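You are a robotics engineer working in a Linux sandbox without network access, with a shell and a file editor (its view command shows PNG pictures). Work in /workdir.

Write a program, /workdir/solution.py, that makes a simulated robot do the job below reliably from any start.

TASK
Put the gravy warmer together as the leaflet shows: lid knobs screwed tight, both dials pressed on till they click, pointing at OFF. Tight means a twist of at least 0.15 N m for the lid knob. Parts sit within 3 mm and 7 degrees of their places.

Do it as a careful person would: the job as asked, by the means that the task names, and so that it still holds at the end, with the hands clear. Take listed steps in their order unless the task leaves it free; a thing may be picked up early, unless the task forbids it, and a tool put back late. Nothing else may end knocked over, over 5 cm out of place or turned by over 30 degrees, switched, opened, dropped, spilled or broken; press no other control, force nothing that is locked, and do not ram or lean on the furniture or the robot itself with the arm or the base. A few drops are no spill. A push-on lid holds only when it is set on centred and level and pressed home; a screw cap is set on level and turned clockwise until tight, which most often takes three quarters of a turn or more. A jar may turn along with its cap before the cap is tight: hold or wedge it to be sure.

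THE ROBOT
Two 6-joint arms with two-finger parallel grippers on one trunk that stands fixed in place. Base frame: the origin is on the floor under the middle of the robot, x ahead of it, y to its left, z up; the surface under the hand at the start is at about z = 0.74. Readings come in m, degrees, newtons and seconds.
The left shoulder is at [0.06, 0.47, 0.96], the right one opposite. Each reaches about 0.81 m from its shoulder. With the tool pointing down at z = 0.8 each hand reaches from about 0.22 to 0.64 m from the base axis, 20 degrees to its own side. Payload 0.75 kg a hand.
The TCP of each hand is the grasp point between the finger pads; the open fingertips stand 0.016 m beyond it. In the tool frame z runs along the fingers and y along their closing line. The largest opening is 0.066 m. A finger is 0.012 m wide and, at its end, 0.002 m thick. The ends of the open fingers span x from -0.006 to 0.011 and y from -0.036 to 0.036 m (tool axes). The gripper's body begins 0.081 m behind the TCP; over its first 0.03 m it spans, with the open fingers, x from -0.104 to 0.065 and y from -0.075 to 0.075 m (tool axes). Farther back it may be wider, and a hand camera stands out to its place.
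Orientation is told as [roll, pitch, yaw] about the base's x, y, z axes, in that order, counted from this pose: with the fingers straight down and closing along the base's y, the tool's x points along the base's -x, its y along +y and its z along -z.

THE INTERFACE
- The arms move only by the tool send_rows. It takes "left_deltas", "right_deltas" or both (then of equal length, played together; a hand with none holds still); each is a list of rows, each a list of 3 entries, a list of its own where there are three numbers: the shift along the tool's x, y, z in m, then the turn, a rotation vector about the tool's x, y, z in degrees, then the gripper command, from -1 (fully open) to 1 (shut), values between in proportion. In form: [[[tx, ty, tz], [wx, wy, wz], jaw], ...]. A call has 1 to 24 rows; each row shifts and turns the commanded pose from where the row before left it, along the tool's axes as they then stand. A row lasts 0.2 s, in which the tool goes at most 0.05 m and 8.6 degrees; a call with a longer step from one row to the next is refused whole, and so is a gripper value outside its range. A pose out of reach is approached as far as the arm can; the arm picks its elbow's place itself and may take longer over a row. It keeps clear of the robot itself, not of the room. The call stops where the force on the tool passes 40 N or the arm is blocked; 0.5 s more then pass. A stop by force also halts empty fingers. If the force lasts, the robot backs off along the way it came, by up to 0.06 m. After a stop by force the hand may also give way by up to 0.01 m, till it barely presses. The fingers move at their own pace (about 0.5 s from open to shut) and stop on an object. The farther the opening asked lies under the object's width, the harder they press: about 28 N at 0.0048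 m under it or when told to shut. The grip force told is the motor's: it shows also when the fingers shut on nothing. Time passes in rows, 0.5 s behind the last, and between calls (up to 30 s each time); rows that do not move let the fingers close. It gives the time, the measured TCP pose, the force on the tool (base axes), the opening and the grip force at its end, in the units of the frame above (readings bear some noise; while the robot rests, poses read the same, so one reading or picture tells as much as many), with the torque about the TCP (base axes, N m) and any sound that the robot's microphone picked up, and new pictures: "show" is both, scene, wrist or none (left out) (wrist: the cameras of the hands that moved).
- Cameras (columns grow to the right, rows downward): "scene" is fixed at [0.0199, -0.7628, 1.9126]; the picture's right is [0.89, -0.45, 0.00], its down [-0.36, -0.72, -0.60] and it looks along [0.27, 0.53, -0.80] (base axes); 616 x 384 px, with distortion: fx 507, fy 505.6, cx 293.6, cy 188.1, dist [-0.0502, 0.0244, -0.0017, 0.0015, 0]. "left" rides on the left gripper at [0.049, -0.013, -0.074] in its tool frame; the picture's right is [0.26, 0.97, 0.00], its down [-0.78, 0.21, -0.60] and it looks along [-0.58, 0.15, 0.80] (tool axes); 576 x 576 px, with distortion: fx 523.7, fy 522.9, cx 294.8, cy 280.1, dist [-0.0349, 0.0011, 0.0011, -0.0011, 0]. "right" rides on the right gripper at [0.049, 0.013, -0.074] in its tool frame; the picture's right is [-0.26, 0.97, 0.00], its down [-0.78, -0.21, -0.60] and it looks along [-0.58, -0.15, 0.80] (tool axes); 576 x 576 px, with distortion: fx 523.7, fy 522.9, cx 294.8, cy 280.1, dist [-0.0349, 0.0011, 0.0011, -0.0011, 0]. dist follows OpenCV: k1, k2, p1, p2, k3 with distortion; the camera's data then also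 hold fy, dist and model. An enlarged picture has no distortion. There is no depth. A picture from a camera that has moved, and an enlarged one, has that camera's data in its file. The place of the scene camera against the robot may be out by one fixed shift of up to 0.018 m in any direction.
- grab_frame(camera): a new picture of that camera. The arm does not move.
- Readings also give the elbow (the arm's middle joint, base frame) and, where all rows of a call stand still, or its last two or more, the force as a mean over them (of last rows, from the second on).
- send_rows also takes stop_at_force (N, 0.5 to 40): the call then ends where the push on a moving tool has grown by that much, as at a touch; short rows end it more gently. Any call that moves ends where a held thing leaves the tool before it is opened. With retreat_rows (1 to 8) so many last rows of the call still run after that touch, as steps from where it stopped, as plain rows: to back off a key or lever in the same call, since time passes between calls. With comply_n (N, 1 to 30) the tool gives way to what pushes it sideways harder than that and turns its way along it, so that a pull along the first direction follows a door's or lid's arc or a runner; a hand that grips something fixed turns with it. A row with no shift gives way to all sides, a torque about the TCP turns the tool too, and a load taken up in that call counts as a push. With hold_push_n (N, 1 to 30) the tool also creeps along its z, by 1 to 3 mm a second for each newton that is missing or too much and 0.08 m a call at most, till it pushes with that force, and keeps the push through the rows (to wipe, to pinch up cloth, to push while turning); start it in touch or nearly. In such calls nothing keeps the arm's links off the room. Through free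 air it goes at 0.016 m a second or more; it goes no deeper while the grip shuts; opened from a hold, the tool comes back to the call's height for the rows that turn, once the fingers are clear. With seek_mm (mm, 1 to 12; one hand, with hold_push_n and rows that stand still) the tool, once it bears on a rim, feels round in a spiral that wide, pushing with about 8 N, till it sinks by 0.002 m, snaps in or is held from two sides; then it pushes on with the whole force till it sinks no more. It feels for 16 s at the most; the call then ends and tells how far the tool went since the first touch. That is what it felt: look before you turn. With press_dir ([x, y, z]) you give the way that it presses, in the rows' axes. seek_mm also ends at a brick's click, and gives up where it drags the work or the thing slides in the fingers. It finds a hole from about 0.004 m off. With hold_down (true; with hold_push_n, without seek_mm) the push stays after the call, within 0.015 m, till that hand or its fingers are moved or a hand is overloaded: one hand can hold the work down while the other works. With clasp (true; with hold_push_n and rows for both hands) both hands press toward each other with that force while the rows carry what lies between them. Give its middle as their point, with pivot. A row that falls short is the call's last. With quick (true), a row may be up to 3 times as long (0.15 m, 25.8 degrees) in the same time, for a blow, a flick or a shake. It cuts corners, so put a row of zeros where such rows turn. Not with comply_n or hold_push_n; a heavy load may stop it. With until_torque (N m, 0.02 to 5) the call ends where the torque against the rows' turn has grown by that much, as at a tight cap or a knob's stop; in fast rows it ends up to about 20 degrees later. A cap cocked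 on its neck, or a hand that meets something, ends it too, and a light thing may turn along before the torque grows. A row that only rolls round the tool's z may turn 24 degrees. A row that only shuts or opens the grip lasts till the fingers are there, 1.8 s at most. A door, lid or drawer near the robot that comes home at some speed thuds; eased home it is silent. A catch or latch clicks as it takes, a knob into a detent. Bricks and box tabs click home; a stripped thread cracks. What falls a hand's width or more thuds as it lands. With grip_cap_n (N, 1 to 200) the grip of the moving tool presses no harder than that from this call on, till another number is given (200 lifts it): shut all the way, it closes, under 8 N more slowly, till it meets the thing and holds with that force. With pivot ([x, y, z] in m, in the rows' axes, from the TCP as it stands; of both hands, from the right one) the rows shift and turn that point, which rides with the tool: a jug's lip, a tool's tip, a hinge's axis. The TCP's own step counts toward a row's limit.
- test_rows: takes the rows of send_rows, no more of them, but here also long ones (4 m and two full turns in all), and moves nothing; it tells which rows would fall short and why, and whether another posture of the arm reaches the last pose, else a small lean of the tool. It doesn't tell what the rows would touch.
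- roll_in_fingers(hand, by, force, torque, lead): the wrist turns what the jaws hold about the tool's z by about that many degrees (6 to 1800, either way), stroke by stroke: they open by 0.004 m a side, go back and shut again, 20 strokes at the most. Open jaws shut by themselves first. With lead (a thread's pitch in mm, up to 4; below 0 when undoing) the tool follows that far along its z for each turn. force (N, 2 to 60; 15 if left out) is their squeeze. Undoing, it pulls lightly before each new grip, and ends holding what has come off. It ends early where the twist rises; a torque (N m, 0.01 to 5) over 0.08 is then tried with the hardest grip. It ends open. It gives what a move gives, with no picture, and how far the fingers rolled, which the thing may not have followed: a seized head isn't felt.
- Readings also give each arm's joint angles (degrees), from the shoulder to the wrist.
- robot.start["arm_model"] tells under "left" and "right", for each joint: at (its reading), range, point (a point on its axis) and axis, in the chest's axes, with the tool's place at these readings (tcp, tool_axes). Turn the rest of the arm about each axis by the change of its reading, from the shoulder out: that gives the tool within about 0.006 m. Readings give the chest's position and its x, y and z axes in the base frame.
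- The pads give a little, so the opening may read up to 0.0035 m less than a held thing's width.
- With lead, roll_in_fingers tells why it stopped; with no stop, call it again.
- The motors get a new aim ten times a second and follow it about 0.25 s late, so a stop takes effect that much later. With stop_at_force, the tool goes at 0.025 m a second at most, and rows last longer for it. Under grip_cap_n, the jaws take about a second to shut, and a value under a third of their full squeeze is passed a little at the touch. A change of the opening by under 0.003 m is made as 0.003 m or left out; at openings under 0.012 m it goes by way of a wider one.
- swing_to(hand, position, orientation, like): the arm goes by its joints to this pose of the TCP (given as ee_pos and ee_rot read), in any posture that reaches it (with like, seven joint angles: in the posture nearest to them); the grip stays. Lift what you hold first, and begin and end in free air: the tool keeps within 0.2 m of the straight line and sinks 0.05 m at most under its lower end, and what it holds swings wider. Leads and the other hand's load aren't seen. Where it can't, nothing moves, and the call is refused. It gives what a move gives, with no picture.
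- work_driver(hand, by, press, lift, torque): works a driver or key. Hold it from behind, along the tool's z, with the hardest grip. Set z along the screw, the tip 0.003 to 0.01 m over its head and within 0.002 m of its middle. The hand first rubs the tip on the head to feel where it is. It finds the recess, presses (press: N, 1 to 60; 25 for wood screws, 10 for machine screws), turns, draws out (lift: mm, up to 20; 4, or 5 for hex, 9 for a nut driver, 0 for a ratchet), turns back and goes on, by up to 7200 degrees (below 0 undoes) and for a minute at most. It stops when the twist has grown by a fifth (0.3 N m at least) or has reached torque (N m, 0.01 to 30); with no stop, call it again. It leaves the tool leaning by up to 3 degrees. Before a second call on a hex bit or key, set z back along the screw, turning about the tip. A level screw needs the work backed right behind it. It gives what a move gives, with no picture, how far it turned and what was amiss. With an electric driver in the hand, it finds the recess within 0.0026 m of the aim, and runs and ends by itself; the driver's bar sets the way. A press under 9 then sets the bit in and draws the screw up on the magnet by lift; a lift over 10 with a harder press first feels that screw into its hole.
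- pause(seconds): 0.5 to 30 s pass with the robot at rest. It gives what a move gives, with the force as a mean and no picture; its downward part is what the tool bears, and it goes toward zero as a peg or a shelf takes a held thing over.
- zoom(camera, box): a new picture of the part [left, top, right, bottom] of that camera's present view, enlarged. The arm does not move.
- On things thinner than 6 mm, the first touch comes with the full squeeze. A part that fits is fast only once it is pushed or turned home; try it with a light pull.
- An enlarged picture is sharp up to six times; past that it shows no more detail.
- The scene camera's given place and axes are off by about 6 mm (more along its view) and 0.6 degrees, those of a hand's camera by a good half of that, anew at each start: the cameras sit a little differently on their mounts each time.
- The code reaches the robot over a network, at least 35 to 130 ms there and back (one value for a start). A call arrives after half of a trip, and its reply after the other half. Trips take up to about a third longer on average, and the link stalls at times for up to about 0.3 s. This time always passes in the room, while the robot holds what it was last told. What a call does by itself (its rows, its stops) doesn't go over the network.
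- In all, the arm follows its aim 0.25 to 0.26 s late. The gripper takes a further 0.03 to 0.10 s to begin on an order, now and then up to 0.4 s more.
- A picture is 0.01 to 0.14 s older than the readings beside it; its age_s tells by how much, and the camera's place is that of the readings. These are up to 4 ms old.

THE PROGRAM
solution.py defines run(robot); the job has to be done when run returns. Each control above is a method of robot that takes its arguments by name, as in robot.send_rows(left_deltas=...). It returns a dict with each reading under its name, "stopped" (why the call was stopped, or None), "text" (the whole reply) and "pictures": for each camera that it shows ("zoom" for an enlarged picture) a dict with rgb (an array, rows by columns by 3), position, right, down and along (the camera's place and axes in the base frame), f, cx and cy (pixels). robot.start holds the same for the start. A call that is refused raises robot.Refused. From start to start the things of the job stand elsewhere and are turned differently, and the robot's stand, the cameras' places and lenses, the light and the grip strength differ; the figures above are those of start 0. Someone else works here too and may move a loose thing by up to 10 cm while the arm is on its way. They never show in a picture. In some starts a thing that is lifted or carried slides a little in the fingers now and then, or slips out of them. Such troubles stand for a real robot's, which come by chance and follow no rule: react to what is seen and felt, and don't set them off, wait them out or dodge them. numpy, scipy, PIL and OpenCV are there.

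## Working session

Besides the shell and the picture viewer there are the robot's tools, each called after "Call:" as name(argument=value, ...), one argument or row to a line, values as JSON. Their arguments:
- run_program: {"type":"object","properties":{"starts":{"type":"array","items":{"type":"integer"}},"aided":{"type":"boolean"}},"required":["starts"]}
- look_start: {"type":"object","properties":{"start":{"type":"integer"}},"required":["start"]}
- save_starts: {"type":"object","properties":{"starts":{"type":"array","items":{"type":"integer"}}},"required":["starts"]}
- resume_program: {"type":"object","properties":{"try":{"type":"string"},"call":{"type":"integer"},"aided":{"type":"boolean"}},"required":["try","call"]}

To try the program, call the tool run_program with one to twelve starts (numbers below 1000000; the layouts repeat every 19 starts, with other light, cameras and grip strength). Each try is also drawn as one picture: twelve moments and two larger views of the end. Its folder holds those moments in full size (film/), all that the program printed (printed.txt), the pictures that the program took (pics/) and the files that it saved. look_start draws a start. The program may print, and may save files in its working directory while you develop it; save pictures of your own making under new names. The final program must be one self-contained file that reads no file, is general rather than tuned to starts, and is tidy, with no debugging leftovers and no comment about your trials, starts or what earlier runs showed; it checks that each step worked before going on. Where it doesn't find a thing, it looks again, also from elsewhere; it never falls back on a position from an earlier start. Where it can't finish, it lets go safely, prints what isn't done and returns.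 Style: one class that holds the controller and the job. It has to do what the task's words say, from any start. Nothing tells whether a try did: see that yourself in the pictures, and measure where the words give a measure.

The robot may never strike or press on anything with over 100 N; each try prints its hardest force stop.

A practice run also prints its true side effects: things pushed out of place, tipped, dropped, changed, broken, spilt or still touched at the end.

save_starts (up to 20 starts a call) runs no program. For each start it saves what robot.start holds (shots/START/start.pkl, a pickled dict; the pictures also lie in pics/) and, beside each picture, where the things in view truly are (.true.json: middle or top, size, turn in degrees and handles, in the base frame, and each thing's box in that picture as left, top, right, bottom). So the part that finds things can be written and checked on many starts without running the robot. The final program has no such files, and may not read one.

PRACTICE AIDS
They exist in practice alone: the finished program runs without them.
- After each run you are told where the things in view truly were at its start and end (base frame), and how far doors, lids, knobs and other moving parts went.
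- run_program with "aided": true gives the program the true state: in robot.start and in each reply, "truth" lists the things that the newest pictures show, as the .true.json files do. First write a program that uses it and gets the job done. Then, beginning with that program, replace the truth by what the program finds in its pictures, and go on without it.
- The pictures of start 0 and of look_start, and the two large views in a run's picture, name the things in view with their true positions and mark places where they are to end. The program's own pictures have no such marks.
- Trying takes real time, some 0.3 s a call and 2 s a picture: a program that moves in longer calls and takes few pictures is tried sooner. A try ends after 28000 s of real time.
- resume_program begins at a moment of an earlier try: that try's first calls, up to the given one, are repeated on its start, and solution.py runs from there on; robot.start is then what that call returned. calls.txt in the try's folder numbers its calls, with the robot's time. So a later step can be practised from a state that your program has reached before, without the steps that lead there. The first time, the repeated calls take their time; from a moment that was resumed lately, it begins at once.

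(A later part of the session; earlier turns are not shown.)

```bash
cd /workdir && ls -la . src dev runs && cat src/a_geometry.py
```

```text
.:
total 80
drwxr-xr-x 10 agent agent  4096 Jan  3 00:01 .
drwxr-xr-x 22 root  root   4096 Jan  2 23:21 ..
drwxr-xr-x  2 agent agent  4096 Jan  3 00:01 __pycache__
drwxr-xr-x  2 agent agent  4096 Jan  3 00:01 dev
drwxr-xr-x  2 agent agent  4096 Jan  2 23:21 pics
drwxr-xr-x 11 agent agent  4096 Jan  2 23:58 runs
drwxr-xr-x 21 agent agent  4096 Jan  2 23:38 shots
-rw-r--r--  1 agent agent 33466 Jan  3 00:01 solution.py
drwxr-xr-x  2 agent agent  4096 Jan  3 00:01 src
drwxr-xr-x  3 agent agent  4096 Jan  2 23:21 start0
drwxr-xr-x  2 agent agent  4096 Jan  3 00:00 v

dev:
total 768
drwxr-xr-x  2 agent agent   4096 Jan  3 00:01 .
drwxr-xr-x 10 agent agent   4096 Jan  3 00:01 ..
-rw-r--r--  1 agent agent    961 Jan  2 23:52 a1.py
-rw-r--r--  1 agent agent   2989 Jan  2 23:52 a2.py
-rw-r--r--  1 agent agent    741 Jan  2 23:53 a3.py
-rw-r--r--  1 agent agent   2583 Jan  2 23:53 a4.py
-rw-r--r--  1 agent agent   1168 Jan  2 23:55 a5.py
-rw-r--r--  1 agent agent   3186 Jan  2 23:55 a6.py
-rw-r--r--  1 agent agent    953 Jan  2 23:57 a7.py
-rw-r--r--  1 agent agent   1009 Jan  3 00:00 a8.py
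-rw-r--r--  1 agent agent    326 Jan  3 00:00 a9.py
-rwxr-xr-x  1 agent agent    235 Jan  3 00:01 build.sh
-rw-r--r--  1 agent agent   1980 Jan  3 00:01 dbg.py
-rw-r--r--  1 agent agent   1070 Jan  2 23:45 k1.py
-rw-r--r--  1 agent agent    632 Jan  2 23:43 mont.py
-rw-r--r--  1 agent agent    940 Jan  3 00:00 plot.py
-rw-r--r--  1 agent agent 649623 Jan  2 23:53 poses.pkl
-rw-r--r--  1 agent agent  31814 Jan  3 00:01 sol.py
-rw-r--r--  1 agent agent    949 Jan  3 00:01 t1.py
-rw-r--r--  1 agent agent   1450 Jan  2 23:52 v_base.py
-rw-r--r--  1 agent agent   1131 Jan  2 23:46 x1.py
-rw-r--r--  1 agent agent   1444 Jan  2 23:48 x2.py
-rw-r--r--  1 agent agent    961 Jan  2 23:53 x3.py
-rw-r--r--  1 agent agent    994 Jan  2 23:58 x4.py
-rw-r--r--  1 agent agent   4191 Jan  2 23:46 x_base.py
-rw-r--r--  1 agent agent   1652 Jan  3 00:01 y1.py

runs:
total 44
drwxr-xr-x 11 agent agent 4096 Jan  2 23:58 .
drwxr-xr-x 10 agent agent 4096 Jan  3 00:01 ..
drwxr-xr-x  4 agent agent 4096 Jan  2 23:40 002_start4
drwxr-xr-x  4 agent agent 4096 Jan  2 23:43 003_start4
drwxr-xr-x  4 agent agent 4096 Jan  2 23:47 004_start4
drwxr-xr-x  4 agent agent 4096 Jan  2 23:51 005_start12
drwxr-xr-x  4 agent agent 4096 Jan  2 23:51 005_start4
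drwxr-xr-x  4 agent agent 4096 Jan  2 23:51 005_start9
drwxr-xr-x  4 agent agent 4096 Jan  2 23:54 006_start11
drwxr-xr-x  4 agent agent 4096 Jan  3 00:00 007_start1
drwxr-xr-x  4 agent agent 4096 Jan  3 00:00 007_start5

src:
total 48
drwxr-xr-x  2 agent agent  4096 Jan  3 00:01 .
drwxr-xr-x 10 agent agent  4096 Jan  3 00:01 ..
-rw-r--r--  1 agent agent  5850 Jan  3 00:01 a_geometry.py
-rw-r--r--  1 agent agent  8974 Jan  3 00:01 b_vision.py
-rw-r--r--  1 agent agent  1931 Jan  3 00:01 c_things.py
-rw-r--r--  1 agent agent 13079 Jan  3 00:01 d_motion.py
"""Puts the gravy warmer together in the leaflet's order: dials, crocks, lids, collars, knobs.

Lengths are millimetres, angles degrees, and a pose is a 4 x 4 matrix. Everything is found with the
hand cameras by fitting edge models; the warmer's top is the landmark that calibrates both arms.
"""
from types import SimpleNamespace as Record

import cv2
import numpy as np
from scipy import ndimage
from scipy.spatial.transform import Rotation

# ---------------------------------------------------------------- geometry

UP = np.array([0.0, 0.0, 1.0])
norm = np.linalg.norm


def unit(v):
    return v / np.maximum(norm(v, axis=-1, keepdims=True), 1e-12)


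def wrap(angle):
    return (angle + 180.0) % 360.0 - 180.0


def heading(v):
    return np.degrees(np.arctan2(v[1], v[0]))


def angle_between(a, b):
    return np.degrees(np.arccos(np.clip(unit(a) @ unit(b), -1, 1)))


def shift(x=0.0, y=0.0, z=0.0):
    pose = np.eye(4)
    pose[:3, 3] = x, y, z
    return pose


def turn(x=0.0, y=0.0, z=0.0):
    """The pose that turns by the rotation vector (x, y, z)."""
    pose = np.eye(4)
    pose[:3, :3] = cv2.Rodrigues(np.radians([float(x), float(y), float(z)]))[0]
    return pose


def twist(v):
    """The pose of a six-vector: rotation vector, then shift."""
    return placed(turn(*v[:3]), v[3:])


def untwist(pose):
    return np.r_[np.degrees(Rotation.from_matrix(pose[:3, :3]).as_rotvec()), pose[:3, 3]]


def placed(pose, point):
    """The same orientation at another point."""
    pose = pose.copy()
    pose[:3, 3] = point
    return pose


def inverse(pose):
    out = np.eye(4)
    out[:3, :3] = pose[:3, :3].T
    out[:3, 3] = -pose[:3, 3] @ pose[:3, :3]
    return out


def apply(pose, points):
    return np.asarray(points) @ pose[:3, :3].T + pose[:3, 3]


def blend(a, b, share):
    """The pose part way along the straight line from a to b."""
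    return a @ twist(untwist(inverse(a) @ b) * share)


def aligned(pose, axis):
    """The pose, tipped about its origin the shortest way until its z lies along the axis."""
    hinge = np.cross(pose[:3, 2], axis)
    hinge = unit(hinge) if norm(hinge) > 1e-9 else pose[:3, 0]
    return placed(turn(*hinge * angle_between(pose[:3, 2], axis)) @ pose, pose[:3, 3])


def jacobian(function, at, step=1e-2):
    base = function(at)
    return np.array([(function(at + d) - base) / step for d in np.eye(len(at)) * step]).T


# ---------------------------------------------------------------- arm and hand

UPPER_ARM, FOREARM, HAND = (59.6, 0.0, 300.0), 300.0, 199.7
JOINT_LOW = np.array([-120.0, -60.0, 22.0, -150.0, 14.0, -168.0])
JOINT_HIGH = np.array([120.0, 67.0, 150.0, 150.0, 120.0, 168.0])
JOINT_STIFFNESS = np.array([0.75, 3.7, 3.7, 0.18, 0.65, 0.18])      # N m per degree
OPENING = 66.0
FINGERS_DOWN = np.diag([-1.0, 1.0, -1.0, 1.0])

# One finger in the tool frame, y counted outward from its gripping face.
FINGER_OUTLINE = np.array([[14.6, 19.7, -23.2], [7.06, 1.7, 16.1], [7.06, 0, 16.1], [-2.9, 0, 16.1], [-30.5, 7.6, -60]])
FINGER_SOLIDS = (
    np.array([[7.06, 0, 16.1], [7.06, 1.7, 16.1], [-2.9, 0, 16.1], [-2.9, 1.7, 16.1], [17.9, 5.6, -40],
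              [17.9, 27.4, -40], [-30.5, 7.6, -60], [-30.5, 30, -60], [18, 7.6, -60], [18, 30, -60]]),
    np.array([[x, y, z] for y in (6.0, 25.0) for x, z in ((18, -38), (26, -46), (29, -53), (28, -61), (12, -61))]))


def links(arm, q):
    """The frames at the six joints and the tool's pose."""
    waist = shift(*arm.shoulder) @ turn(z=q[0])
    shoulder = waist @ turn(y=q[1])
    elbow = shoulder @ shift(*UPPER_ARM) @ turn(y=q[2])
    forearm = elbow @ shift(z=FOREARM) @ turn(z=q[3])
    wrist = forearm @ turn(y=q[4])
    flange = wrist @ turn(z=q[5])
    return waist, shoulder, elbow, forearm, wrist, flange, flange @ shift(z=HAND)


def forward(arm, q):
    return links(arm, q)[-1]


def joints_for(arm, pose):
    """The joint angles that give a tool pose, elbow up and wrist bent down; None beyond the arm's length."""
    wrist = apply(pose, [0, 0, -HAND]) - arm.shoulder
    reach, upper = norm(wrist), norm(UPPER_ARM)
    if not 100 < reach < upper + FOREARM:
        return None
    crank = np.arctan2(UPPER_ARM[0], UPPER_ARM[2])
    rise = np.arccos((reach ** 2 + upper ** 2 - FOREARM ** 2) / (2 * reach * upper))
    bend = np.arccos((reach ** 2 - upper ** 2 - FOREARM ** 2) / (2 * upper * FOREARM))
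    q = np.degrees([np.arctan2(wrist[1], wrist[0]), np.arctan2(norm(wrist[:2]), wrist[2]) - rise - crank, bend + crank])
    m = (turn(z=q[0]) @ turn(y=q[1] + q[2]))[:3, :3].T @ pose[:3, :3]
    return np.r_[q, np.degrees([np.arctan2(m[1, 2], m[0, 2]), np.arccos(np.clip(m[2, 2], -1, 1)),
                                np.arctan2(m[2, 1], -m[2, 0])])]


def motion_per_joint(arm, q, point):
    """Columns: how the tool turns and a point on it shifts for one degree of each joint."""
    frames = links(arm, q)[:6]
    axes = np.array([f[:3, k] for f, k in zip(frames, (2, 1, 1, 2, 1, 2))])
    levers = point - np.array([f[:3, 3] for f in frames])
    return np.r_[axes.T, np.radians(np.cross(axes, levers)).T]


def friction_band(q):
    """How far each joint's command leads its reading: the middle of the band in which it sticks, and half its width."""
    upper, fore = np.sin(np.radians([q[1] + 11.2, q[1] + q[2]]))
    load = 6.8 * upper + 4.2 * fore + 0.8 * np.sin(np.radians(q[1] + q[2] + q[4] * np.cos(np.radians(q[3]))))
    half = np.array([0.1, 0.35 + 0.12 * load, 0.55, 0.15, 0.2, 0.15])
    return np.array([0.0, -half[1], -0.33, 0.0, -0.12, 0.0]), half


def hand_pose(azimuth, lean, point=(0, 0, 0)):
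    """The tool with a level closing line, its fingers leaning from straight down toward the azimuth."""
    return shift(*point) @ turn(z=azimuth) @ turn(y=-lean) @ FINGERS_DOWN


def finger_points(points, side, width):
    return (points + [0, width / 2, 0]) * [1, side, 1]
```

```bash
cd /workdir && cat src/b_vision.py src/c_things.py
```

```text
# ---------------------------------------------------------------- pictures and edge models
# An edge model is an array with one row for each sample: a point, then the edge's direction there.

FRAME = 576
DIRECTIONS = 12


def polyline(corners, spacing):
    rows = []
    for a, b in zip(np.asarray(corners[:-1], float), np.asarray(corners[1:], float)):
        count = max(1, round(norm(b - a) / spacing))
        shares = (np.arange(count)[:, None] + 0.5) / count
        rows.append(np.c_[a + shares * (b - a), np.tile(unit(b - a), (count, 1))])
    return np.vstack(rows)


def circle(radius, z, count):
    a = (np.arange(count) + 0.5) * 2 * np.pi / count
    return np.c_[radius * np.cos(a), radius * np.sin(a), np.full(count, z), -np.sin(a), np.cos(a), np.zeros(count)]


def moved(pose, edges):
    return np.c_[apply(pose, edges[:, :3]), edges[:, 3:] @ pose[:3, :3].T]


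def to_pixels(view, local):
    return local[..., :2] / np.maximum(local[..., 2:], 3.0) * view.focal + view.centre


def project(view, points):
    return to_pixels(view, apply(inverse(view.pose), points))


def on_plane(view, pixels, point, normal=UP):
    """Where the rays through pixels meet a plane."""
    rays = np.insert((np.asarray(pixels, float) - view.centre) / view.focal, 2, 1.0, axis=-1) @ view.pose[:3, :3].T
    eye = view.pose[:3, 3]
    return eye + rays * ((point - eye) @ normal / (rays @ normal))[..., None]


def sample(image, pixels):
    pixels = np.asarray(pixels, np.float32)
    grid = pixels if pixels.ndim == 3 else pixels[None]
    values = cv2.remap(image, grid, None, cv2.INTER_LINEAR)
    return values if pixels.ndim == 3 else values[0]


def hull_mask(view, points):
    mask = np.zeros(view.rgb.shape[:2], np.uint8)
    cv2.fillConvexPoly(mask, cv2.convexHull(np.clip(project(view, points), -2e4, 2e4).round().astype(np.int32)), 1)
    return mask


def prepare_edges(view):
    """Adds the colour gradients and, for each edge direction, the distance to the nearest such edge."""
    smooth = cv2.GaussianBlur(np.sqrt(view.rgb.astype(np.float32) + 4), (0, 0), 1.1)
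    dx, dy = cv2.Sobel(smooth, -1, 1, 0) / 8, cv2.Sobel(smooth, -1, 0, 1) / 8
    xx, yy, xy = (dx * dx).sum(2), (dy * dy).sum(2), (dx * dy).sum(2)
    strength = np.sqrt(np.hypot(xx - yy, 2 * xy))
    normal = np.arctan2(2 * xy, xx - yy) / 2
    view.gradient = np.dstack([xx - yy, 2 * xy]) * view.clear[..., None]
    view.faint = max(0.045, 3.0 * np.percentile(strength[::3, ::3], 35))
    grid = np.dstack(np.meshgrid(*map(np.arange, strength.shape[::-1])))
    step = np.dstack([np.cos(normal), np.sin(normal)])
    ridge = (strength >= sample(strength, grid + step)) & (strength >= sample(strength, grid - step))
    flank = np.minimum(sample(strength, grid + 3 * step), sample(strength, grid - 3 * step))
    ridge &= (strength - flank > view.faint) & (view.clear > 0)
    count, labels, stats, _ = cv2.connectedComponentsWithStats(ridge.astype(np.uint8))
    ridge &= stats[labels, cv2.CC_STAT_AREA] >= 7
    bins = normal * DIRECTIONS / np.pi
    view.ridge = ridge
    view.distance = np.array([cv2.distanceTransform(
        (~(ridge & (abs((bins - k + DIRECTIONS / 2) % DIRECTIONS - DIRECTIONS / 2) < 1.3))).astype(np.uint8),
        cv2.DIST_L2, 3).clip(0, 999) for k in range(DIRECTIONS)])
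    return view


def seen_edges(view, pose, edges):
    """Of a posed edge model: the samples in clear view, their pixels, normals and pixel shifts per twist."""
    local = inverse(view.pose) @ pose
    points = apply(local, edges[:, :3])
    pixels = to_pixels(view, points)
    along = unit(to_pixels(view, points + 0.01 * edges[:, 3:] @ local[:3, :3].T) - pixels)
    moves = np.concatenate([np.radians(np.cross(np.eye(3)[:, None], edges[None, :, :3])),
                            np.repeat(np.eye(3)[:, None], len(edges), axis=1)]) @ local[:3, :3].T
    slopes = (to_pixels(view, points + 0.01 * moves) - pixels) * 100
    clear = (sample(view.clear, pixels) > 0) & (points[:, 2] > 10)
    return Record(pixels=pixels, normals=along[:, ::-1] * [-1, 1], slopes=slopes, clear=clear)


def search_pose(view, model, pose, spread, rng, tries=2500):
    """Coarse to fine random search for the pose at which a model lies on the picture's edges.

    model(eye) gives the edges seen from a point of its own frame; spread is the covariance of the twist.
    """
    edges = model(apply(inverse(pose), view.pose[:3, 3]))
    seen = seen_edges(view, pose, edges)
    if seen.clear.sum() < 12:
        return pose
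    across = np.einsum('kni,ni->nk', seen.slopes, seen.normals)[seen.clear]
    effect, prior = across.T @ across / len(across), np.linalg.inv(spread)
    extent = np.sqrt(np.trace(effect @ spread))
    near = np.flatnonzero((abs(seen.pixels - FRAME / 2) < FRAME / 2 + extent).all(1))
    near = near[::max(1, round(len(near) / 140))]
    points = edges[near, :3].astype(np.float32)
    bins = np.round(np.arctan2(*seen.normals[near].T[::-1]) * DIRECTIONS / np.pi).astype(int) % DIRECTIONS
    local = (inverse(view.pose) @ pose).astype(np.float32)
    best, step, blur = np.zeros((1, 6)), spread * 1.5, max(2.0, 0.55 * extent)
    while True:
        noise = rng.standard_normal((tries, 6)) @ np.linalg.cholesky(step).T
        twists = np.r_[best, best[rng.integers(len(best), size=tries)] + noise]
        turns = local[:3, :3] @ Rotation.from_rotvec(np.radians(twists[:, :3])).as_matrix().astype(np.float32)
        cloud = points @ turns.transpose(0, 2, 1) + apply(local, twists[:, None, 3:].astype(np.float32))
        u, v = np.clip(to_pixels(view, cloud) + 0.5, 0, FRAME - 1).astype(np.int32).transpose(2, 0, 1)
        close = np.where(view.clear[v, u] > 0, np.maximum(0, 1 - view.distance[bins, v, u] / (1.6 * blur)), 0.25)
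        score = close.sum(1) / max(12, seen.clear[near].sum()) - 0.004 * np.einsum('ni,ij,nj->n', twists, prior, twists)
        best = twists[np.argsort(-score)[:24]]
        if blur < 1.3:
            return pose @ twist(best[0])
        step, blur, tries = np.linalg.inv(prior + effect * 9 / blur ** 2), blur * 0.66, 700


def edge_offsets(view, seen, reach):
    """For each sample, the offset along its normal to the nearest edge of its direction (nan where there is none)."""
    steps = np.arange(-reach - 1, reach + 1.1, 0.5)
    gradient = sample(view.gradient, seen.pixels[:, None] + steps[:, None] * seen.normals[:, None])
    nx, ny = seen.normals.T[..., None]
    strength = np.sqrt(np.maximum(0, gradient[..., 0] * (nx * nx - ny * ny) + gradient[..., 1] * 2 * nx * ny))
    square = strength ** 2 > 0.7 * norm(gradient, axis=2)
    strength = ndimage.gaussian_filter1d(strength, 0.8, axis=1)
    before, here, after = strength[:, :-2], strength[:, 1:-1], strength[:, 2:]
    peak = (here > before) & (here >= after) & (here > view.faint * 1.2) & square[:, 1:-1] & seen.clear[:, None]
    offsets = steps[1:-1] + 0.25 * (after - before) / np.maximum(2 * here - before - after, 1e-9)
    pick = np.where(peak, abs(offsets) - 0.3 * np.log(here + 1e-9), np.inf).argmin(1)
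    rows = np.arange(len(pick))
    return np.where(peak[rows, pick], offsets[rows, pick], np.nan), here[rows, pick] / view.faint


def refine_pose(views, model, pose, expected, spread):
    """Least squares on the edges of some views, with a prior. The match is the share of samples that lie on an edge."""
    prior = np.linalg.inv(spread)
    for reach in (3.0, 3.0, 2.0, 2.0, 1.5):
        weight, pull, hits, count = prior.copy(), prior @ untwist(inverse(pose) @ expected), 0, 0
        for view in views:
            seen = seen_edges(view, pose, model(apply(inverse(pose), view.pose[:3, 3])))
            offsets, strength = edge_offsets(view, seen, reach)
            found = ~np.isnan(offsets)
            across, offsets = np.einsum('kni,ni->nk', seen.slopes, seen.normals)[found], offsets[found]
            trust = np.minimum(1, strength[found] / 4) / (1 + (2.5 * offsets / reach) ** 2) ** 2
            trust *= 160 / max(40, trust.sum())
            weight += across.T @ (across * trust[:, None])
            pull += across.T @ (trust * offsets)
            hits, count = hits + (abs(offsets) < 1.0).sum(), count + seen.clear.sum()
        pose = pose @ twist(np.linalg.solve(weight, pull))
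    return Record(pose=pose, spread=np.linalg.inv(weight), match=hits / max(count, 30), hits=hits)


def fit_pose(view, model, expected, spread, rng, rounds=1):
    fits = [refine_pose([view], model, search_pose(view, model, expected, spread, rng), expected, spread)
            for _ in range(rounds)]
    return max(fits, key=lambda fit: fit.hits)


def variances(*deviations):
    return np.diag(np.square(np.array(deviations, float)))


def overhead(view, image, z, low, high, cell):
    """An image of the view, redrawn as the level plane z seen from above; also the cells' places."""
    places = np.dstack(np.meshgrid(np.arange(low[0], high[0], cell), np.arange(low[1], high[1], cell), [z]))
    return sample(image, project(view, places)), places


# ---------------------------------------------------------------- the things of the job

TABLE, BOARD, DECK = 740.0, 752.0, 820.0        # heights of the table, a board and the warmer's top
WARMER_HALF = np.array([150.0, 97.5])
PLATE_HALF = np.array([35.0, 25.0])
WELLS = [np.array([x, 23.0, 0.0]) for x in (-75.0, 75.0)]       # red, cream; OFF lies toward +y of a shaft
SHAFTS = [np.array([x, -69.0, 0.0]) for x in (-75.0, 75.0)]
CORNERS = np.array([[-1, -1, 0], [1, -1, 0], [1, 1, 0], [-1, 1, 0], [-1, -1, 0]])
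PLATE_EDGES = np.vstack([polyline(shaft + CORNERS * np.r_[PLATE_HALF, 0], 2.0) for shaft in SHAFTS])
WELL_EDGES = [moved(shift(*well), circle(56.5, 0, 70)) for well in WELLS]


def dark_plates(view):
    """Poses at which the plane of the warmer's top shows a dark rectangle of a dial plate's size, best first."""
    cell, found = 2.0, []
    image = np.dstack([np.log(view.rgb.mean(2) + 10), view.clear]).astype(np.float32)
    flat, places = overhead(view, image, DECK, (180, -280), (780, 320), cell)
    size, (a, b) = flat.shape[1::-1], np.round(PLATE_HALF / cell).astype(int)
    for yaw in range(0, 180, 6):
        warp = cv2.getRotationMatrix2D((size[0] / 2, size[1] / 2), yaw, 1)
        grey, clear = cv2.warpAffine(flat, warp, size).transpose(2, 0, 1)
        sides = []
        for axis, half, box in ((1, a, (3, 2 * b - 5)), (0, b, (2 * a - 5, 3))):
            strip = cv2.blur(grey, box)
            sides += [np.roll(strip, s * (half + 3), axis) - np.roll(strip, s * (half - 3), axis) for s in (1, -1)]
        score = np.min(sides, axis=0) * (cv2.blur(clear, (2 * a, 2 * b)) > 0.95)
        _, value, _, at = cv2.minMaxLoc(score)
        column, row = cv2.invertAffineTransform(warp) @ np.r_[at, 1]
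        found.append((value, shift(*places[0, 0] + [column * cell, row * cell, 0]) @ turn(z=yaw)))
    return [pose for value, pose in sorted(found, key=lambda item: -item[0])[:3] if value > 0.08]
```

```bash
cd /workdir && cat src/d_motion.py dev/build.sh dev/dbg.py dev/y1.py dev/mont.py dev/plot.py
```

```text
# ---------------------------------------------------------------- controller and job

class WarmerAssembly:
    """Drives both arms and assembles the warmer."""

    def __init__(self, robot):
        self.robot = robot
        self.rng = np.random.default_rng(0)
        self.arms = [self.new_arm('left', 1, 0), self.new_arm('right', -1, 12)]
        # Estimated together: for each arm six joint offsets and the camera's seat, then the warmer's place and yaw.
        self.state = np.r_[np.zeros(24), 0, 0, DECK, 0]
        self.doubt = variances(*[0.8, 0.6, 0.8, 2, 1.5, 2.5, 0.3, 0.3, 0.3, 3, 3, 3.5] * 2, 1, 1, 0.3, 1)
        self.parts = []
        self.read(robot.start)

    def new_arm(self, name, side, index):
        start = self.robot.start
        model, picture = start['arm_model'][name], start['pictures'][name]
        arm = Record(name=name, side=side, offsets=slice(index, index + 6), seat=slice(index + 6, index + 12),
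                     shoulder=np.round((np.array(model['point'][1]) + start['chest position']) * 1000),
                     signs=np.array([-side, 1, 1, -side, 1, -side]), jaw=-1.0, command=None, bias=np.zeros(6),
                     lens=Record(focal=picture['f'], centre=np.array([picture['cx'], picture['cy']])), held=None)
        camera = shift(*picture['position'] * 1000)
        camera[:3, :3] = np.c_[picture['right'], picture['down'], picture['along']]
        arm.mount = twist(untwist(inverse(forward(arm, np.delete(model['at'], 2) * arm.signs)) @ camera))
        return arm

    # ------------------------------------------------------------ readings and true poses

    def read(self, reply):
        self.reply = reply
        for arm in self.arms:
            q = np.delete(reply[arm.name + '_joint angles'], 2) * arm.signs
            point = forward(arm, q)[:3, 3]
            slopes = motion_per_joint(arm, q, point)[3:]
            miss = np.array(reply[arm.name + '_ee_pos']) * 1000 - point
            arm.q = q + slopes.T @ np.linalg.solve(slopes @ slopes.T + 8 * np.eye(3), miss)
            arm.width = reply[arm.name + '_width'] * 1000
            arm.force = np.array(reply[arm.name + '_wrist_force'])
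        return reply

    def tool(self, arm):
        return forward(arm, arm.q + self.state[arm.offsets])

    def camera_mount(self, arm, state=None):
        return arm.mount @ twist((self.state if state is None else state)[arm.seat])

    def warmer(self, state=None):
        x, y, z, yaw = (self.state if state is None else state)[24:]
        return shift(x, y, z) @ turn(z=yaw)

    def solve(self, arm, pose):
        """The joint readings at which the tool truly has this pose, or None."""
        q = joints_for(arm, pose)
        if q is not None:
            q = q - self.state[arm.offsets]
            if (q > JOINT_LOW).all() and (q < JOINT_HIGH).all():
                return q
        return None

    # ------------------------------------------------------------ motion

    def swing(self, arm, q):
        """Sets the arm's command outright, so that the rows after it start from a known one."""
        pose = forward(arm, q)
        angles = Rotation.from_matrix((pose @ FINGERS_DOWN)[:3, :3]).as_euler('xyz', degrees=True)
        self.read(self.robot.swing_to(hand=arm.name, position=(pose[:3, 3] / 1000).tolist(),
                                      orientation=angles.tolist()))
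        arm.command = q

    def send(self, arm, commands, **options):
        """Plays joint commands as rows; False if the robot cut them short."""
        rows, pose = [], forward(arm, arm.command)
        for q in commands:
            whole = untwist(inverse(pose) @ forward(arm, q))
            count = int(max(norm(whole[:3]) / 8.0, norm(whole[3:]) / 46.0)) + 1
            for between in np.linspace(arm.command, q, count + 1)[1:]:
                step = untwist(inverse(pose) @ forward(arm, between))
                rows.append([(step[3:] / 1000).tolist(), step[:3].tolist(), arm.jaw])
                pose = forward(arm, between)
            arm.command = q
        for first in range(0, len(rows), 24):
            reply = self.read(self.robot.send_rows(**{arm.name + '_deltas': rows[first:first + 24]}, **options))
            if reply['stopped'] or 'out of reach' in reply['text']:
                print('CUT', reply['stopped'], [l for l in reply['text'].split('\n') if 'reach' in l])
                return False
        return True

    def follow(self, arm, path):
        """Leads the joints along a path of readings in free air, each command ahead by that joint's friction."""
        commands, sense = [], np.zeros(6)
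        for before, q in zip([arm.q] + list(path), path):
            middle, half = friction_band(q)
            sense = np.where(abs(q - before) > 0.01, np.sign(q - before), sense)
            if not commands:
                commands.append(before + middle + arm.bias + 0.8 * sense * half)
            commands.append(q + middle + arm.bias + sense * half)
        start = arm.q
        done = self.send(arm, commands)
        steady = (sense * (arm.q - start) > 1.0) & (abs(path[-1] - path[len(path) // 2]) > 0.3)
        arm.bias += np.where(steady, [0.2, 0.5, 0.4, 0.2, 0.3, 0.2], 0) * np.clip(path[-1] - arm.q, -1.5, 1.5)
        return done

    @staticmethod
    def eased(count):
        shares = np.linspace(0, 1, max(2, int(np.ceil(count * 1.5))) + 1)[1:]
        return shares ** 2 * (3 - 2 * shares)

    def glide(self, arm, pose, pace=15.0):
        """Moves the tool along a straight line; pace is the longest step of a row."""
        start = self.tool(arm)
        whole = untwist(inverse(start) @ pose)
        path = [joints_for(arm, blend(start, pose, share))
                for share in self.eased(max(norm(whole[3:]), 5 * norm(whole[:3])) / pace)]
        return self.follow(arm, [q - self.state[arm.offsets] for q in path])

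    def sweep(self, arm, goal):
        """Moves all joints evenly to the given readings."""
        poses = [forward(arm, q) for q in np.linspace(arm.q, goal, 7)]
        steps = np.array([untwist(inverse(a) @ b) for a, b in zip(poses, poses[1:])])
        count = max(norm(steps[:, :3], axis=1).sum() / 7.5, norm(steps[:, 3:], axis=1).sum() / 42)
        return self.follow(arm, [arm.q + (goal - arm.q) * share for share in self.eased(count)])

    def settle(self, arm, pose, point=(0, 0, 0), within=(1.0, 1.5), tries=6):
        """Nudges single joints until a point of the tool is near enough its place: (sideways, in height)."""
        goal, boost, last = apply(pose, point), np.zeros(6), np.zeros(6)
        weights = np.r_[np.full(3, 0.5), 1 / within[0], 1 / within[0], 1 / within[1]]
        for attempt in range(tries + 1):
            tool = self.tool(arm)
            miss = np.r_[untwist(pose @ inverse(tool))[:3], goal - apply(tool, point)]
            if norm(miss[3:5]) < within[0] and abs(miss[5]) < within[1] and norm(miss[:3]) < 2.0:
                return True
            if attempt == tries:
                return False
            slopes = motion_per_joint(arm, arm.q + self.state[arm.offsets], goal) * weights[:, None]
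            choices = []
            for free in ([0, 4], [0], [4], [1], [0, 1], [1, 4], [0, 1, 4], [0, 3, 4, 5], [0, 1, 3, 4, 5], range(6)):
                step, part = np.zeros(6), slopes[:, free]
                step[free] = np.linalg.solve(part.T @ part + 0.05 * np.eye(len(free)), part.T @ (miss * weights))
                choices.append((norm(slopes @ step - miss * weights) ** 2 + (step != 0) @ [.1, .2, .6, .1, .1, .05], step))
            step = min(choices, key=lambda choice: choice[0])[1]
            sense, before = np.sign(step), arm.q
            boost = np.where(sense == last, boost, 0)
            middle, half = friction_band(arm.q)
            self.send(arm, [arm.q + step + middle + arm.bias + sense * (0.9 * half + boost)])
            boost = np.where(sense * (arm.q - before) < 0.4 * abs(step), boost + [.05, .12, .12, .12, .1, .12], boost / 2)
            last = sense

    def set_jaws(self, arm, width):
        arm.jaw = float(np.clip(1 - 2 * width / OPENING, -1, 1))
        self.send(arm, [arm.command] * 2)

    # ------------------------------------------------------------ looking

    def look(self, arm, around=None):
        """A picture of the arm's camera, enlarged about some points if they are given."""
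        tool = self.tool(arm)
        view = Record(arm=arm, q=arm.q, tool=tool, pose=tool @ self.camera_mount(arm), **vars(arm.lens))
        box = np.array([0, 0, FRAME, FRAME])
        if around is not None:
            pixels = project(view, around)
            half = np.clip(np.ptp(pixels, axis=0).max() / 2, 56, FRAME / 2)
            middle = np.clip((pixels.min(0) + pixels.max(0)) / 2, half, FRAME - half)
            box = np.r_[middle - half, middle + half]
        picture = self.robot.zoom(camera=arm.name, box=[int(round(b)) for b in box])['pictures']['zoom']
        view.rgb = np.ascontiguousarray(picture['rgb'])
        view.focal, view.centre = np.float32(picture['f']), np.float32([picture['cx'], picture['cy']])
        view.width = arm.width
        hidden = sum(hull_mask(view, apply(tool, finger_points(solid, side, arm.width)))
                     for solid in FINGER_SOLIDS for side in (1, -1))
        view.clear = cv2.erode((hidden == 0).astype(np.uint8), np.ones((11, 11)), borderValue=0)
        return prepare_edges(view)

    def viewpoint(self, arm, point, orientation, distance, pixel=(294, 190)):
        """The tool pose of this orientation at which a point shows at a pixel, that far from the camera."""
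        ray = unit(np.r_[(pixel - arm.lens.centre) / arm.lens.focal, 1])
        return placed(orientation, point) @ shift(*-apply(self.camera_mount(arm), ray * distance))

    def learn(self, predict, slack, view, model, least, rounds=1):
        """Fits a model whose pose in the camera follows from the state, and corrects the state by what is found.

        slack is the covariance of what the state cannot explain. Returns the fit, or None if it is poor.
        """
        expected = predict(self.state)
        slopes = jacobian(lambda state: untwist(inverse(expected) @ predict(state)), self.state)
        spread = slopes @ self.doubt @ slopes.T + slack
        fit = fit_pose(view, model, view.pose @ expected, spread, self.rng, rounds)
        if fit.match < least or fit.hits < 40:
            return None
        gain = self.doubt @ slopes.T @ np.linalg.inv(spread)
        fit.change = untwist(inverse(view.pose @ expected) @ fit.pose)
        self.state = self.state + gain @ fit.change
        self.doubt = self.doubt - gain @ (spread - fit.spread) @ gain.T
        return fit

    def calibrate_camera(self, arm, views):
        """Finds how the camera sits on the hand from the open fingers, which stand still in all its pictures."""
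        view = Record(**vars(views[0]))
        view.rgb, view.clear = np.mean([v.rgb for v in views], axis=0), np.pad(np.ones((FRAME - 8,) * 2, np.uint8), 4)
        edges = np.vstack([polyline(finger_points(FINGER_OUTLINE, side, view.width), 1.0) for side in (1, -1)])
        return self.learn(lambda state: inverse(self.camera_mount(arm, state)), variances(*[0.05] * 3, *[0.1] * 3),
                          prepare_edges(view), lambda eye: edges, 0.6, rounds=2)

    def warmer_edges(self, eye):
        return np.vstack([PLATE_EDGES] + WELL_EDGES)

    def sight_warmer(self, view, rounds=1):
        """Corrects the calibration, and the view's own place, by the warmer's top."""
        arm = view.arm

        def predict(state):
            return inverse(forward(arm, view.q + state[arm.offsets]) @ self.camera_mount(arm, state)) @ self.warmer(state)

        in_camera = predict(self.state)
        wobble = jacobian(lambda v: untwist(inverse(in_camera) @ twist(v) @ in_camera), np.zeros(6))
        slack = wobble @ variances(0.15, 0.15, 0.2, 0.5, 0.5, 0.5) @ wobble.T
        fit = self.learn(predict, slack, view, self.warmer_edges, 0.5, rounds)
        if fit:
            view.pose = self.warmer() @ inverse(fit.pose) @ view.pose
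            view.tool = view.pose @ inverse(self.camera_mount(arm))
        return fit

    def find_warmer(self, view):
        fits = []
        for plate in dark_plates(view):
            for shaft in SHAFTS:
                for yaw in (0, 180):
                    guess = plate @ turn(z=yaw)
                    fit = fit_pose(view, lambda eye: moved(shift(*-shaft), self.warmer_edges(eye + shaft)), guess,
                                   variances(2.5, 2.5, 4, 8, 8, 10), self.rng)
                    fits.append((fit.hits * fit.match, fit.pose @ shift(*-shaft)))
            if max(fit[0] for fit in fits) > 130:
                pose = max(fits, key=lambda fit: fit[0])[1]
                middle = on_plane(view, project(view, pose[:3, 3]), UP * DECK)
                self.state[24:] = np.r_[middle, heading(pose[:3, 0])]
                self.doubt[24:, 24:] += variances(15, 15, 0, 4)
                return self.sight_warmer(view, rounds=3)
        return None

#!/bin/bash
cd /workdir
if [ -z "$1" ]; then cat src/[a-y]_*.py src/z_run.py > solution.py; else cat src/[a-y]_*.py dev/dbg.py "$@" > solution.py; fi
cat src/[a-y]_*.py dev/dbg.py > dev/sol.py
python3 -m py_compile solution.py && date


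import pickle, time
np.set_printoptions(precision=2, suppress=True, linewidth=200)
class Spy:
    def __init__(s, robot):
        s.r = robot; s.start = robot.start; s.Refused = robot.Refused; s.n = 0; s.truth = robot.start.get('truth'); s.log = []
        s.known = {}
        s.keep(robot.start)
    def keep(s, r):
        if r.get('truth'): s.truth = r['truth']
    def __getattr__(s, name):
        def call(**kw):
            r = getattr(s.r, name)(**kw); s.n += 1; s.keep(r)
            s.log.append(dict(n=s.n, call=name, **{k: v for k, v in r.items() if k not in ('pictures', 'text')}))
            if 'pictures' in r and 'zoom' in r['pictures']: s.log[-1]['cam'] = {k: v for k, v in r['pictures']['zoom'].items() if k != 'rgb'}
            for k in r:
                if 'sound' in k or 'heard' in k: print('   #%d' % s.n, k, r[k])
            return r
        return call
class Dev(WarmerAssembly):
    def __init__(s, robot):
        s.views = []; s.events = []
        super().__init__(Spy(robot))
    def look(s, arm, *a, **k):
        v = super().look(arm, *a, **k); v.n = s.robot.n
        s.views.append(dict(n=v.n, arm=arm.name, q=v.q, pose=v.pose, tool=v.tool, focal=v.focal, centre=v.centre, width=v.width, state=s.state.copy(), cmd=arm.command, tag=getattr(s, 'tag', '')))
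        return v
    def sight_warmer(s, view, *a, **k):
        fit = super().sight_warmer(view, *a, **k)
        for d in s.views:
            if d['n'] == view.n and fit: d.update(fixed=view.pose, warmer=s.warmer(), spread=fit.spread, hits=fit.hits, match=fit.match, change=fit.change)
        return fit
    def true(s, name, near):
        c = [t for t in s.robot.truth if name in t['name']]
        return min(c, key=lambda t: norm(np.array(t['centre']) * 1000 - near)) if c else None
    def save(s):
        pickle.dump(dict(views=s.views, log=s.robot.log, events=s.events, state=s.state, doubt=s.doubt, arms=s.arms, truth0=s.robot.start.get('truth')), open('log.pkl', 'wb'))
def run(robot):
    j = Dev(robot); t0 = time.time()
    try:
        for arm in j.arms:
            j.swing(arm, j.solve(arm, hand_pose(0, 0, [330, 470 * arm.side, 1050])))
        found = False
        for arm in j.arms:
            views = []
            j.tag = 'survey'
            for az, r, lean, z in ((-22, 300, -20, 1030), (8, 310, -20, 1030), (38, 330, -20, 1030), (32, 400, 0, 1070), (3, 400, 0, 1070), (48, 400, 5, 1120)):
                a = -arm.side * az
                j.sweep(arm, j.solve(arm, hand_pose(a, lean, arm.shoulder * [1, 1, 0] + apply(turn(z=a), [r, 0, z]))))
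                views.append(j.look(arm))
            f = j.calibrate_camera(arm, views)
            print('fingers', f and (round(f.match, 2), f.change))
            j.tag = 'warmer'
            v = j.look(arm)
            f = j.sight_warmer(v, rounds=3) if found else j.find_warmer(v)
            found = True
            print('warmer', f and (round(f.match, 2), f.hits), j.state[24:], round(time.time() - t0))
            P = apply(j.warmer(), [0, -35, 0]); az = heading(P - arm.shoulder)
            for da, lean, d in ((45, 20, 330), (-45, 20, 330), (0, 25, 270), (20, 35, 220), (-20, 30, 220)):
                q = j.solve(arm, j.viewpoint(arm, P, hand_pose(az + da, lean), d))
                if q is None: continue
                j.sweep(arm, q); e = arm.q - q
                f = j.sight_warmer(j.look(arm))
                print('  ', f and ('%.2f' % f.match, int(f.hits), f.change), e)
            j.sweep(arm, j.solve(arm, hand_pose(0, 0, [330, 470 * arm.side, 1050])))
        print(j.state, round(time.time() - t0))
    finally:
        j.save()
import sys,glob
from PIL import Image,ImageDraw
def mont(files,out,cols=3,size=None):
    ims=[Image.open(f).convert('RGB') for f in files]
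    w=max(i.width for i in ims);h=max(i.height for i in ims)
    if size: h=int(h*size/w); w=size
    W=Image.new('RGB',(w*cols,h*((len(ims)+cols-1)//cols)))
    for j,(i,f) in enumerate(zip(ims,files)):
        i.thumbnail((w,h),Image.LANCZOS)
        ImageDraw.Draw(i).text((3,3),'/'.join(f.split('/')[-3::2]),fill=(255,255,0))
        W.paste(i,((j%cols)*w,(j//cols)*h))
    W.save(out)
if __name__=='__main__':
    mont(sys.argv[4:],sys.argv[1],int(sys.argv[2]),int(sys.argv[3]) or None)
import numpy as np,cv2
COL=[(200,0,0),(0,0,220),(0,150,0),(0,140,200),(160,0,160),(120,120,0),(0,0,0),(120,120,120)]
def panel(series,title='',w=320,h=240,line=True):
    im=np.full((h,w,3),255,'u1');a=np.vstack([np.c_[x,y] for x,y in series]);lo,hi=a.min(0),a.max(0)+1e-9
    f=lambda x,y:(int(35+(x-lo[0])/(hi[0]-lo[0])*(w-45)),int(h-20-(y-lo[1])/(hi[1]-lo[1])*(h-40)))
    for k,(x,y) in enumerate(series):
        P=[f(*p) for p in zip(x,y)]
        for p in P: cv2.circle(im,p,2,COL[k%8],-1)
        if line: cv2.polylines(im,[np.array(P)],False,COL[k%8],1,cv2.LINE_AA)
    T=lambda s,p:cv2.putText(im,s,p,0,.4,(0,0,0),1,cv2.LINE_AA)
    T(title,(60,12));T('%.3g'%lo[1],(0,h-20));T('%.3g'%hi[1],(0,22));T('%.4g'%lo[0],(35,h-4));T('%.4g'%hi[0],(w-45,h-4))
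    return im
def grid(ps,cols,out='v/a.png'):
    while len(ps)%cols: ps=ps+[ps[0]*0+255]
    cv2.imwrite(out,np.vstack([np.hstack(ps[i:i+cols]) for i in range(0,len(ps),cols)]))
```

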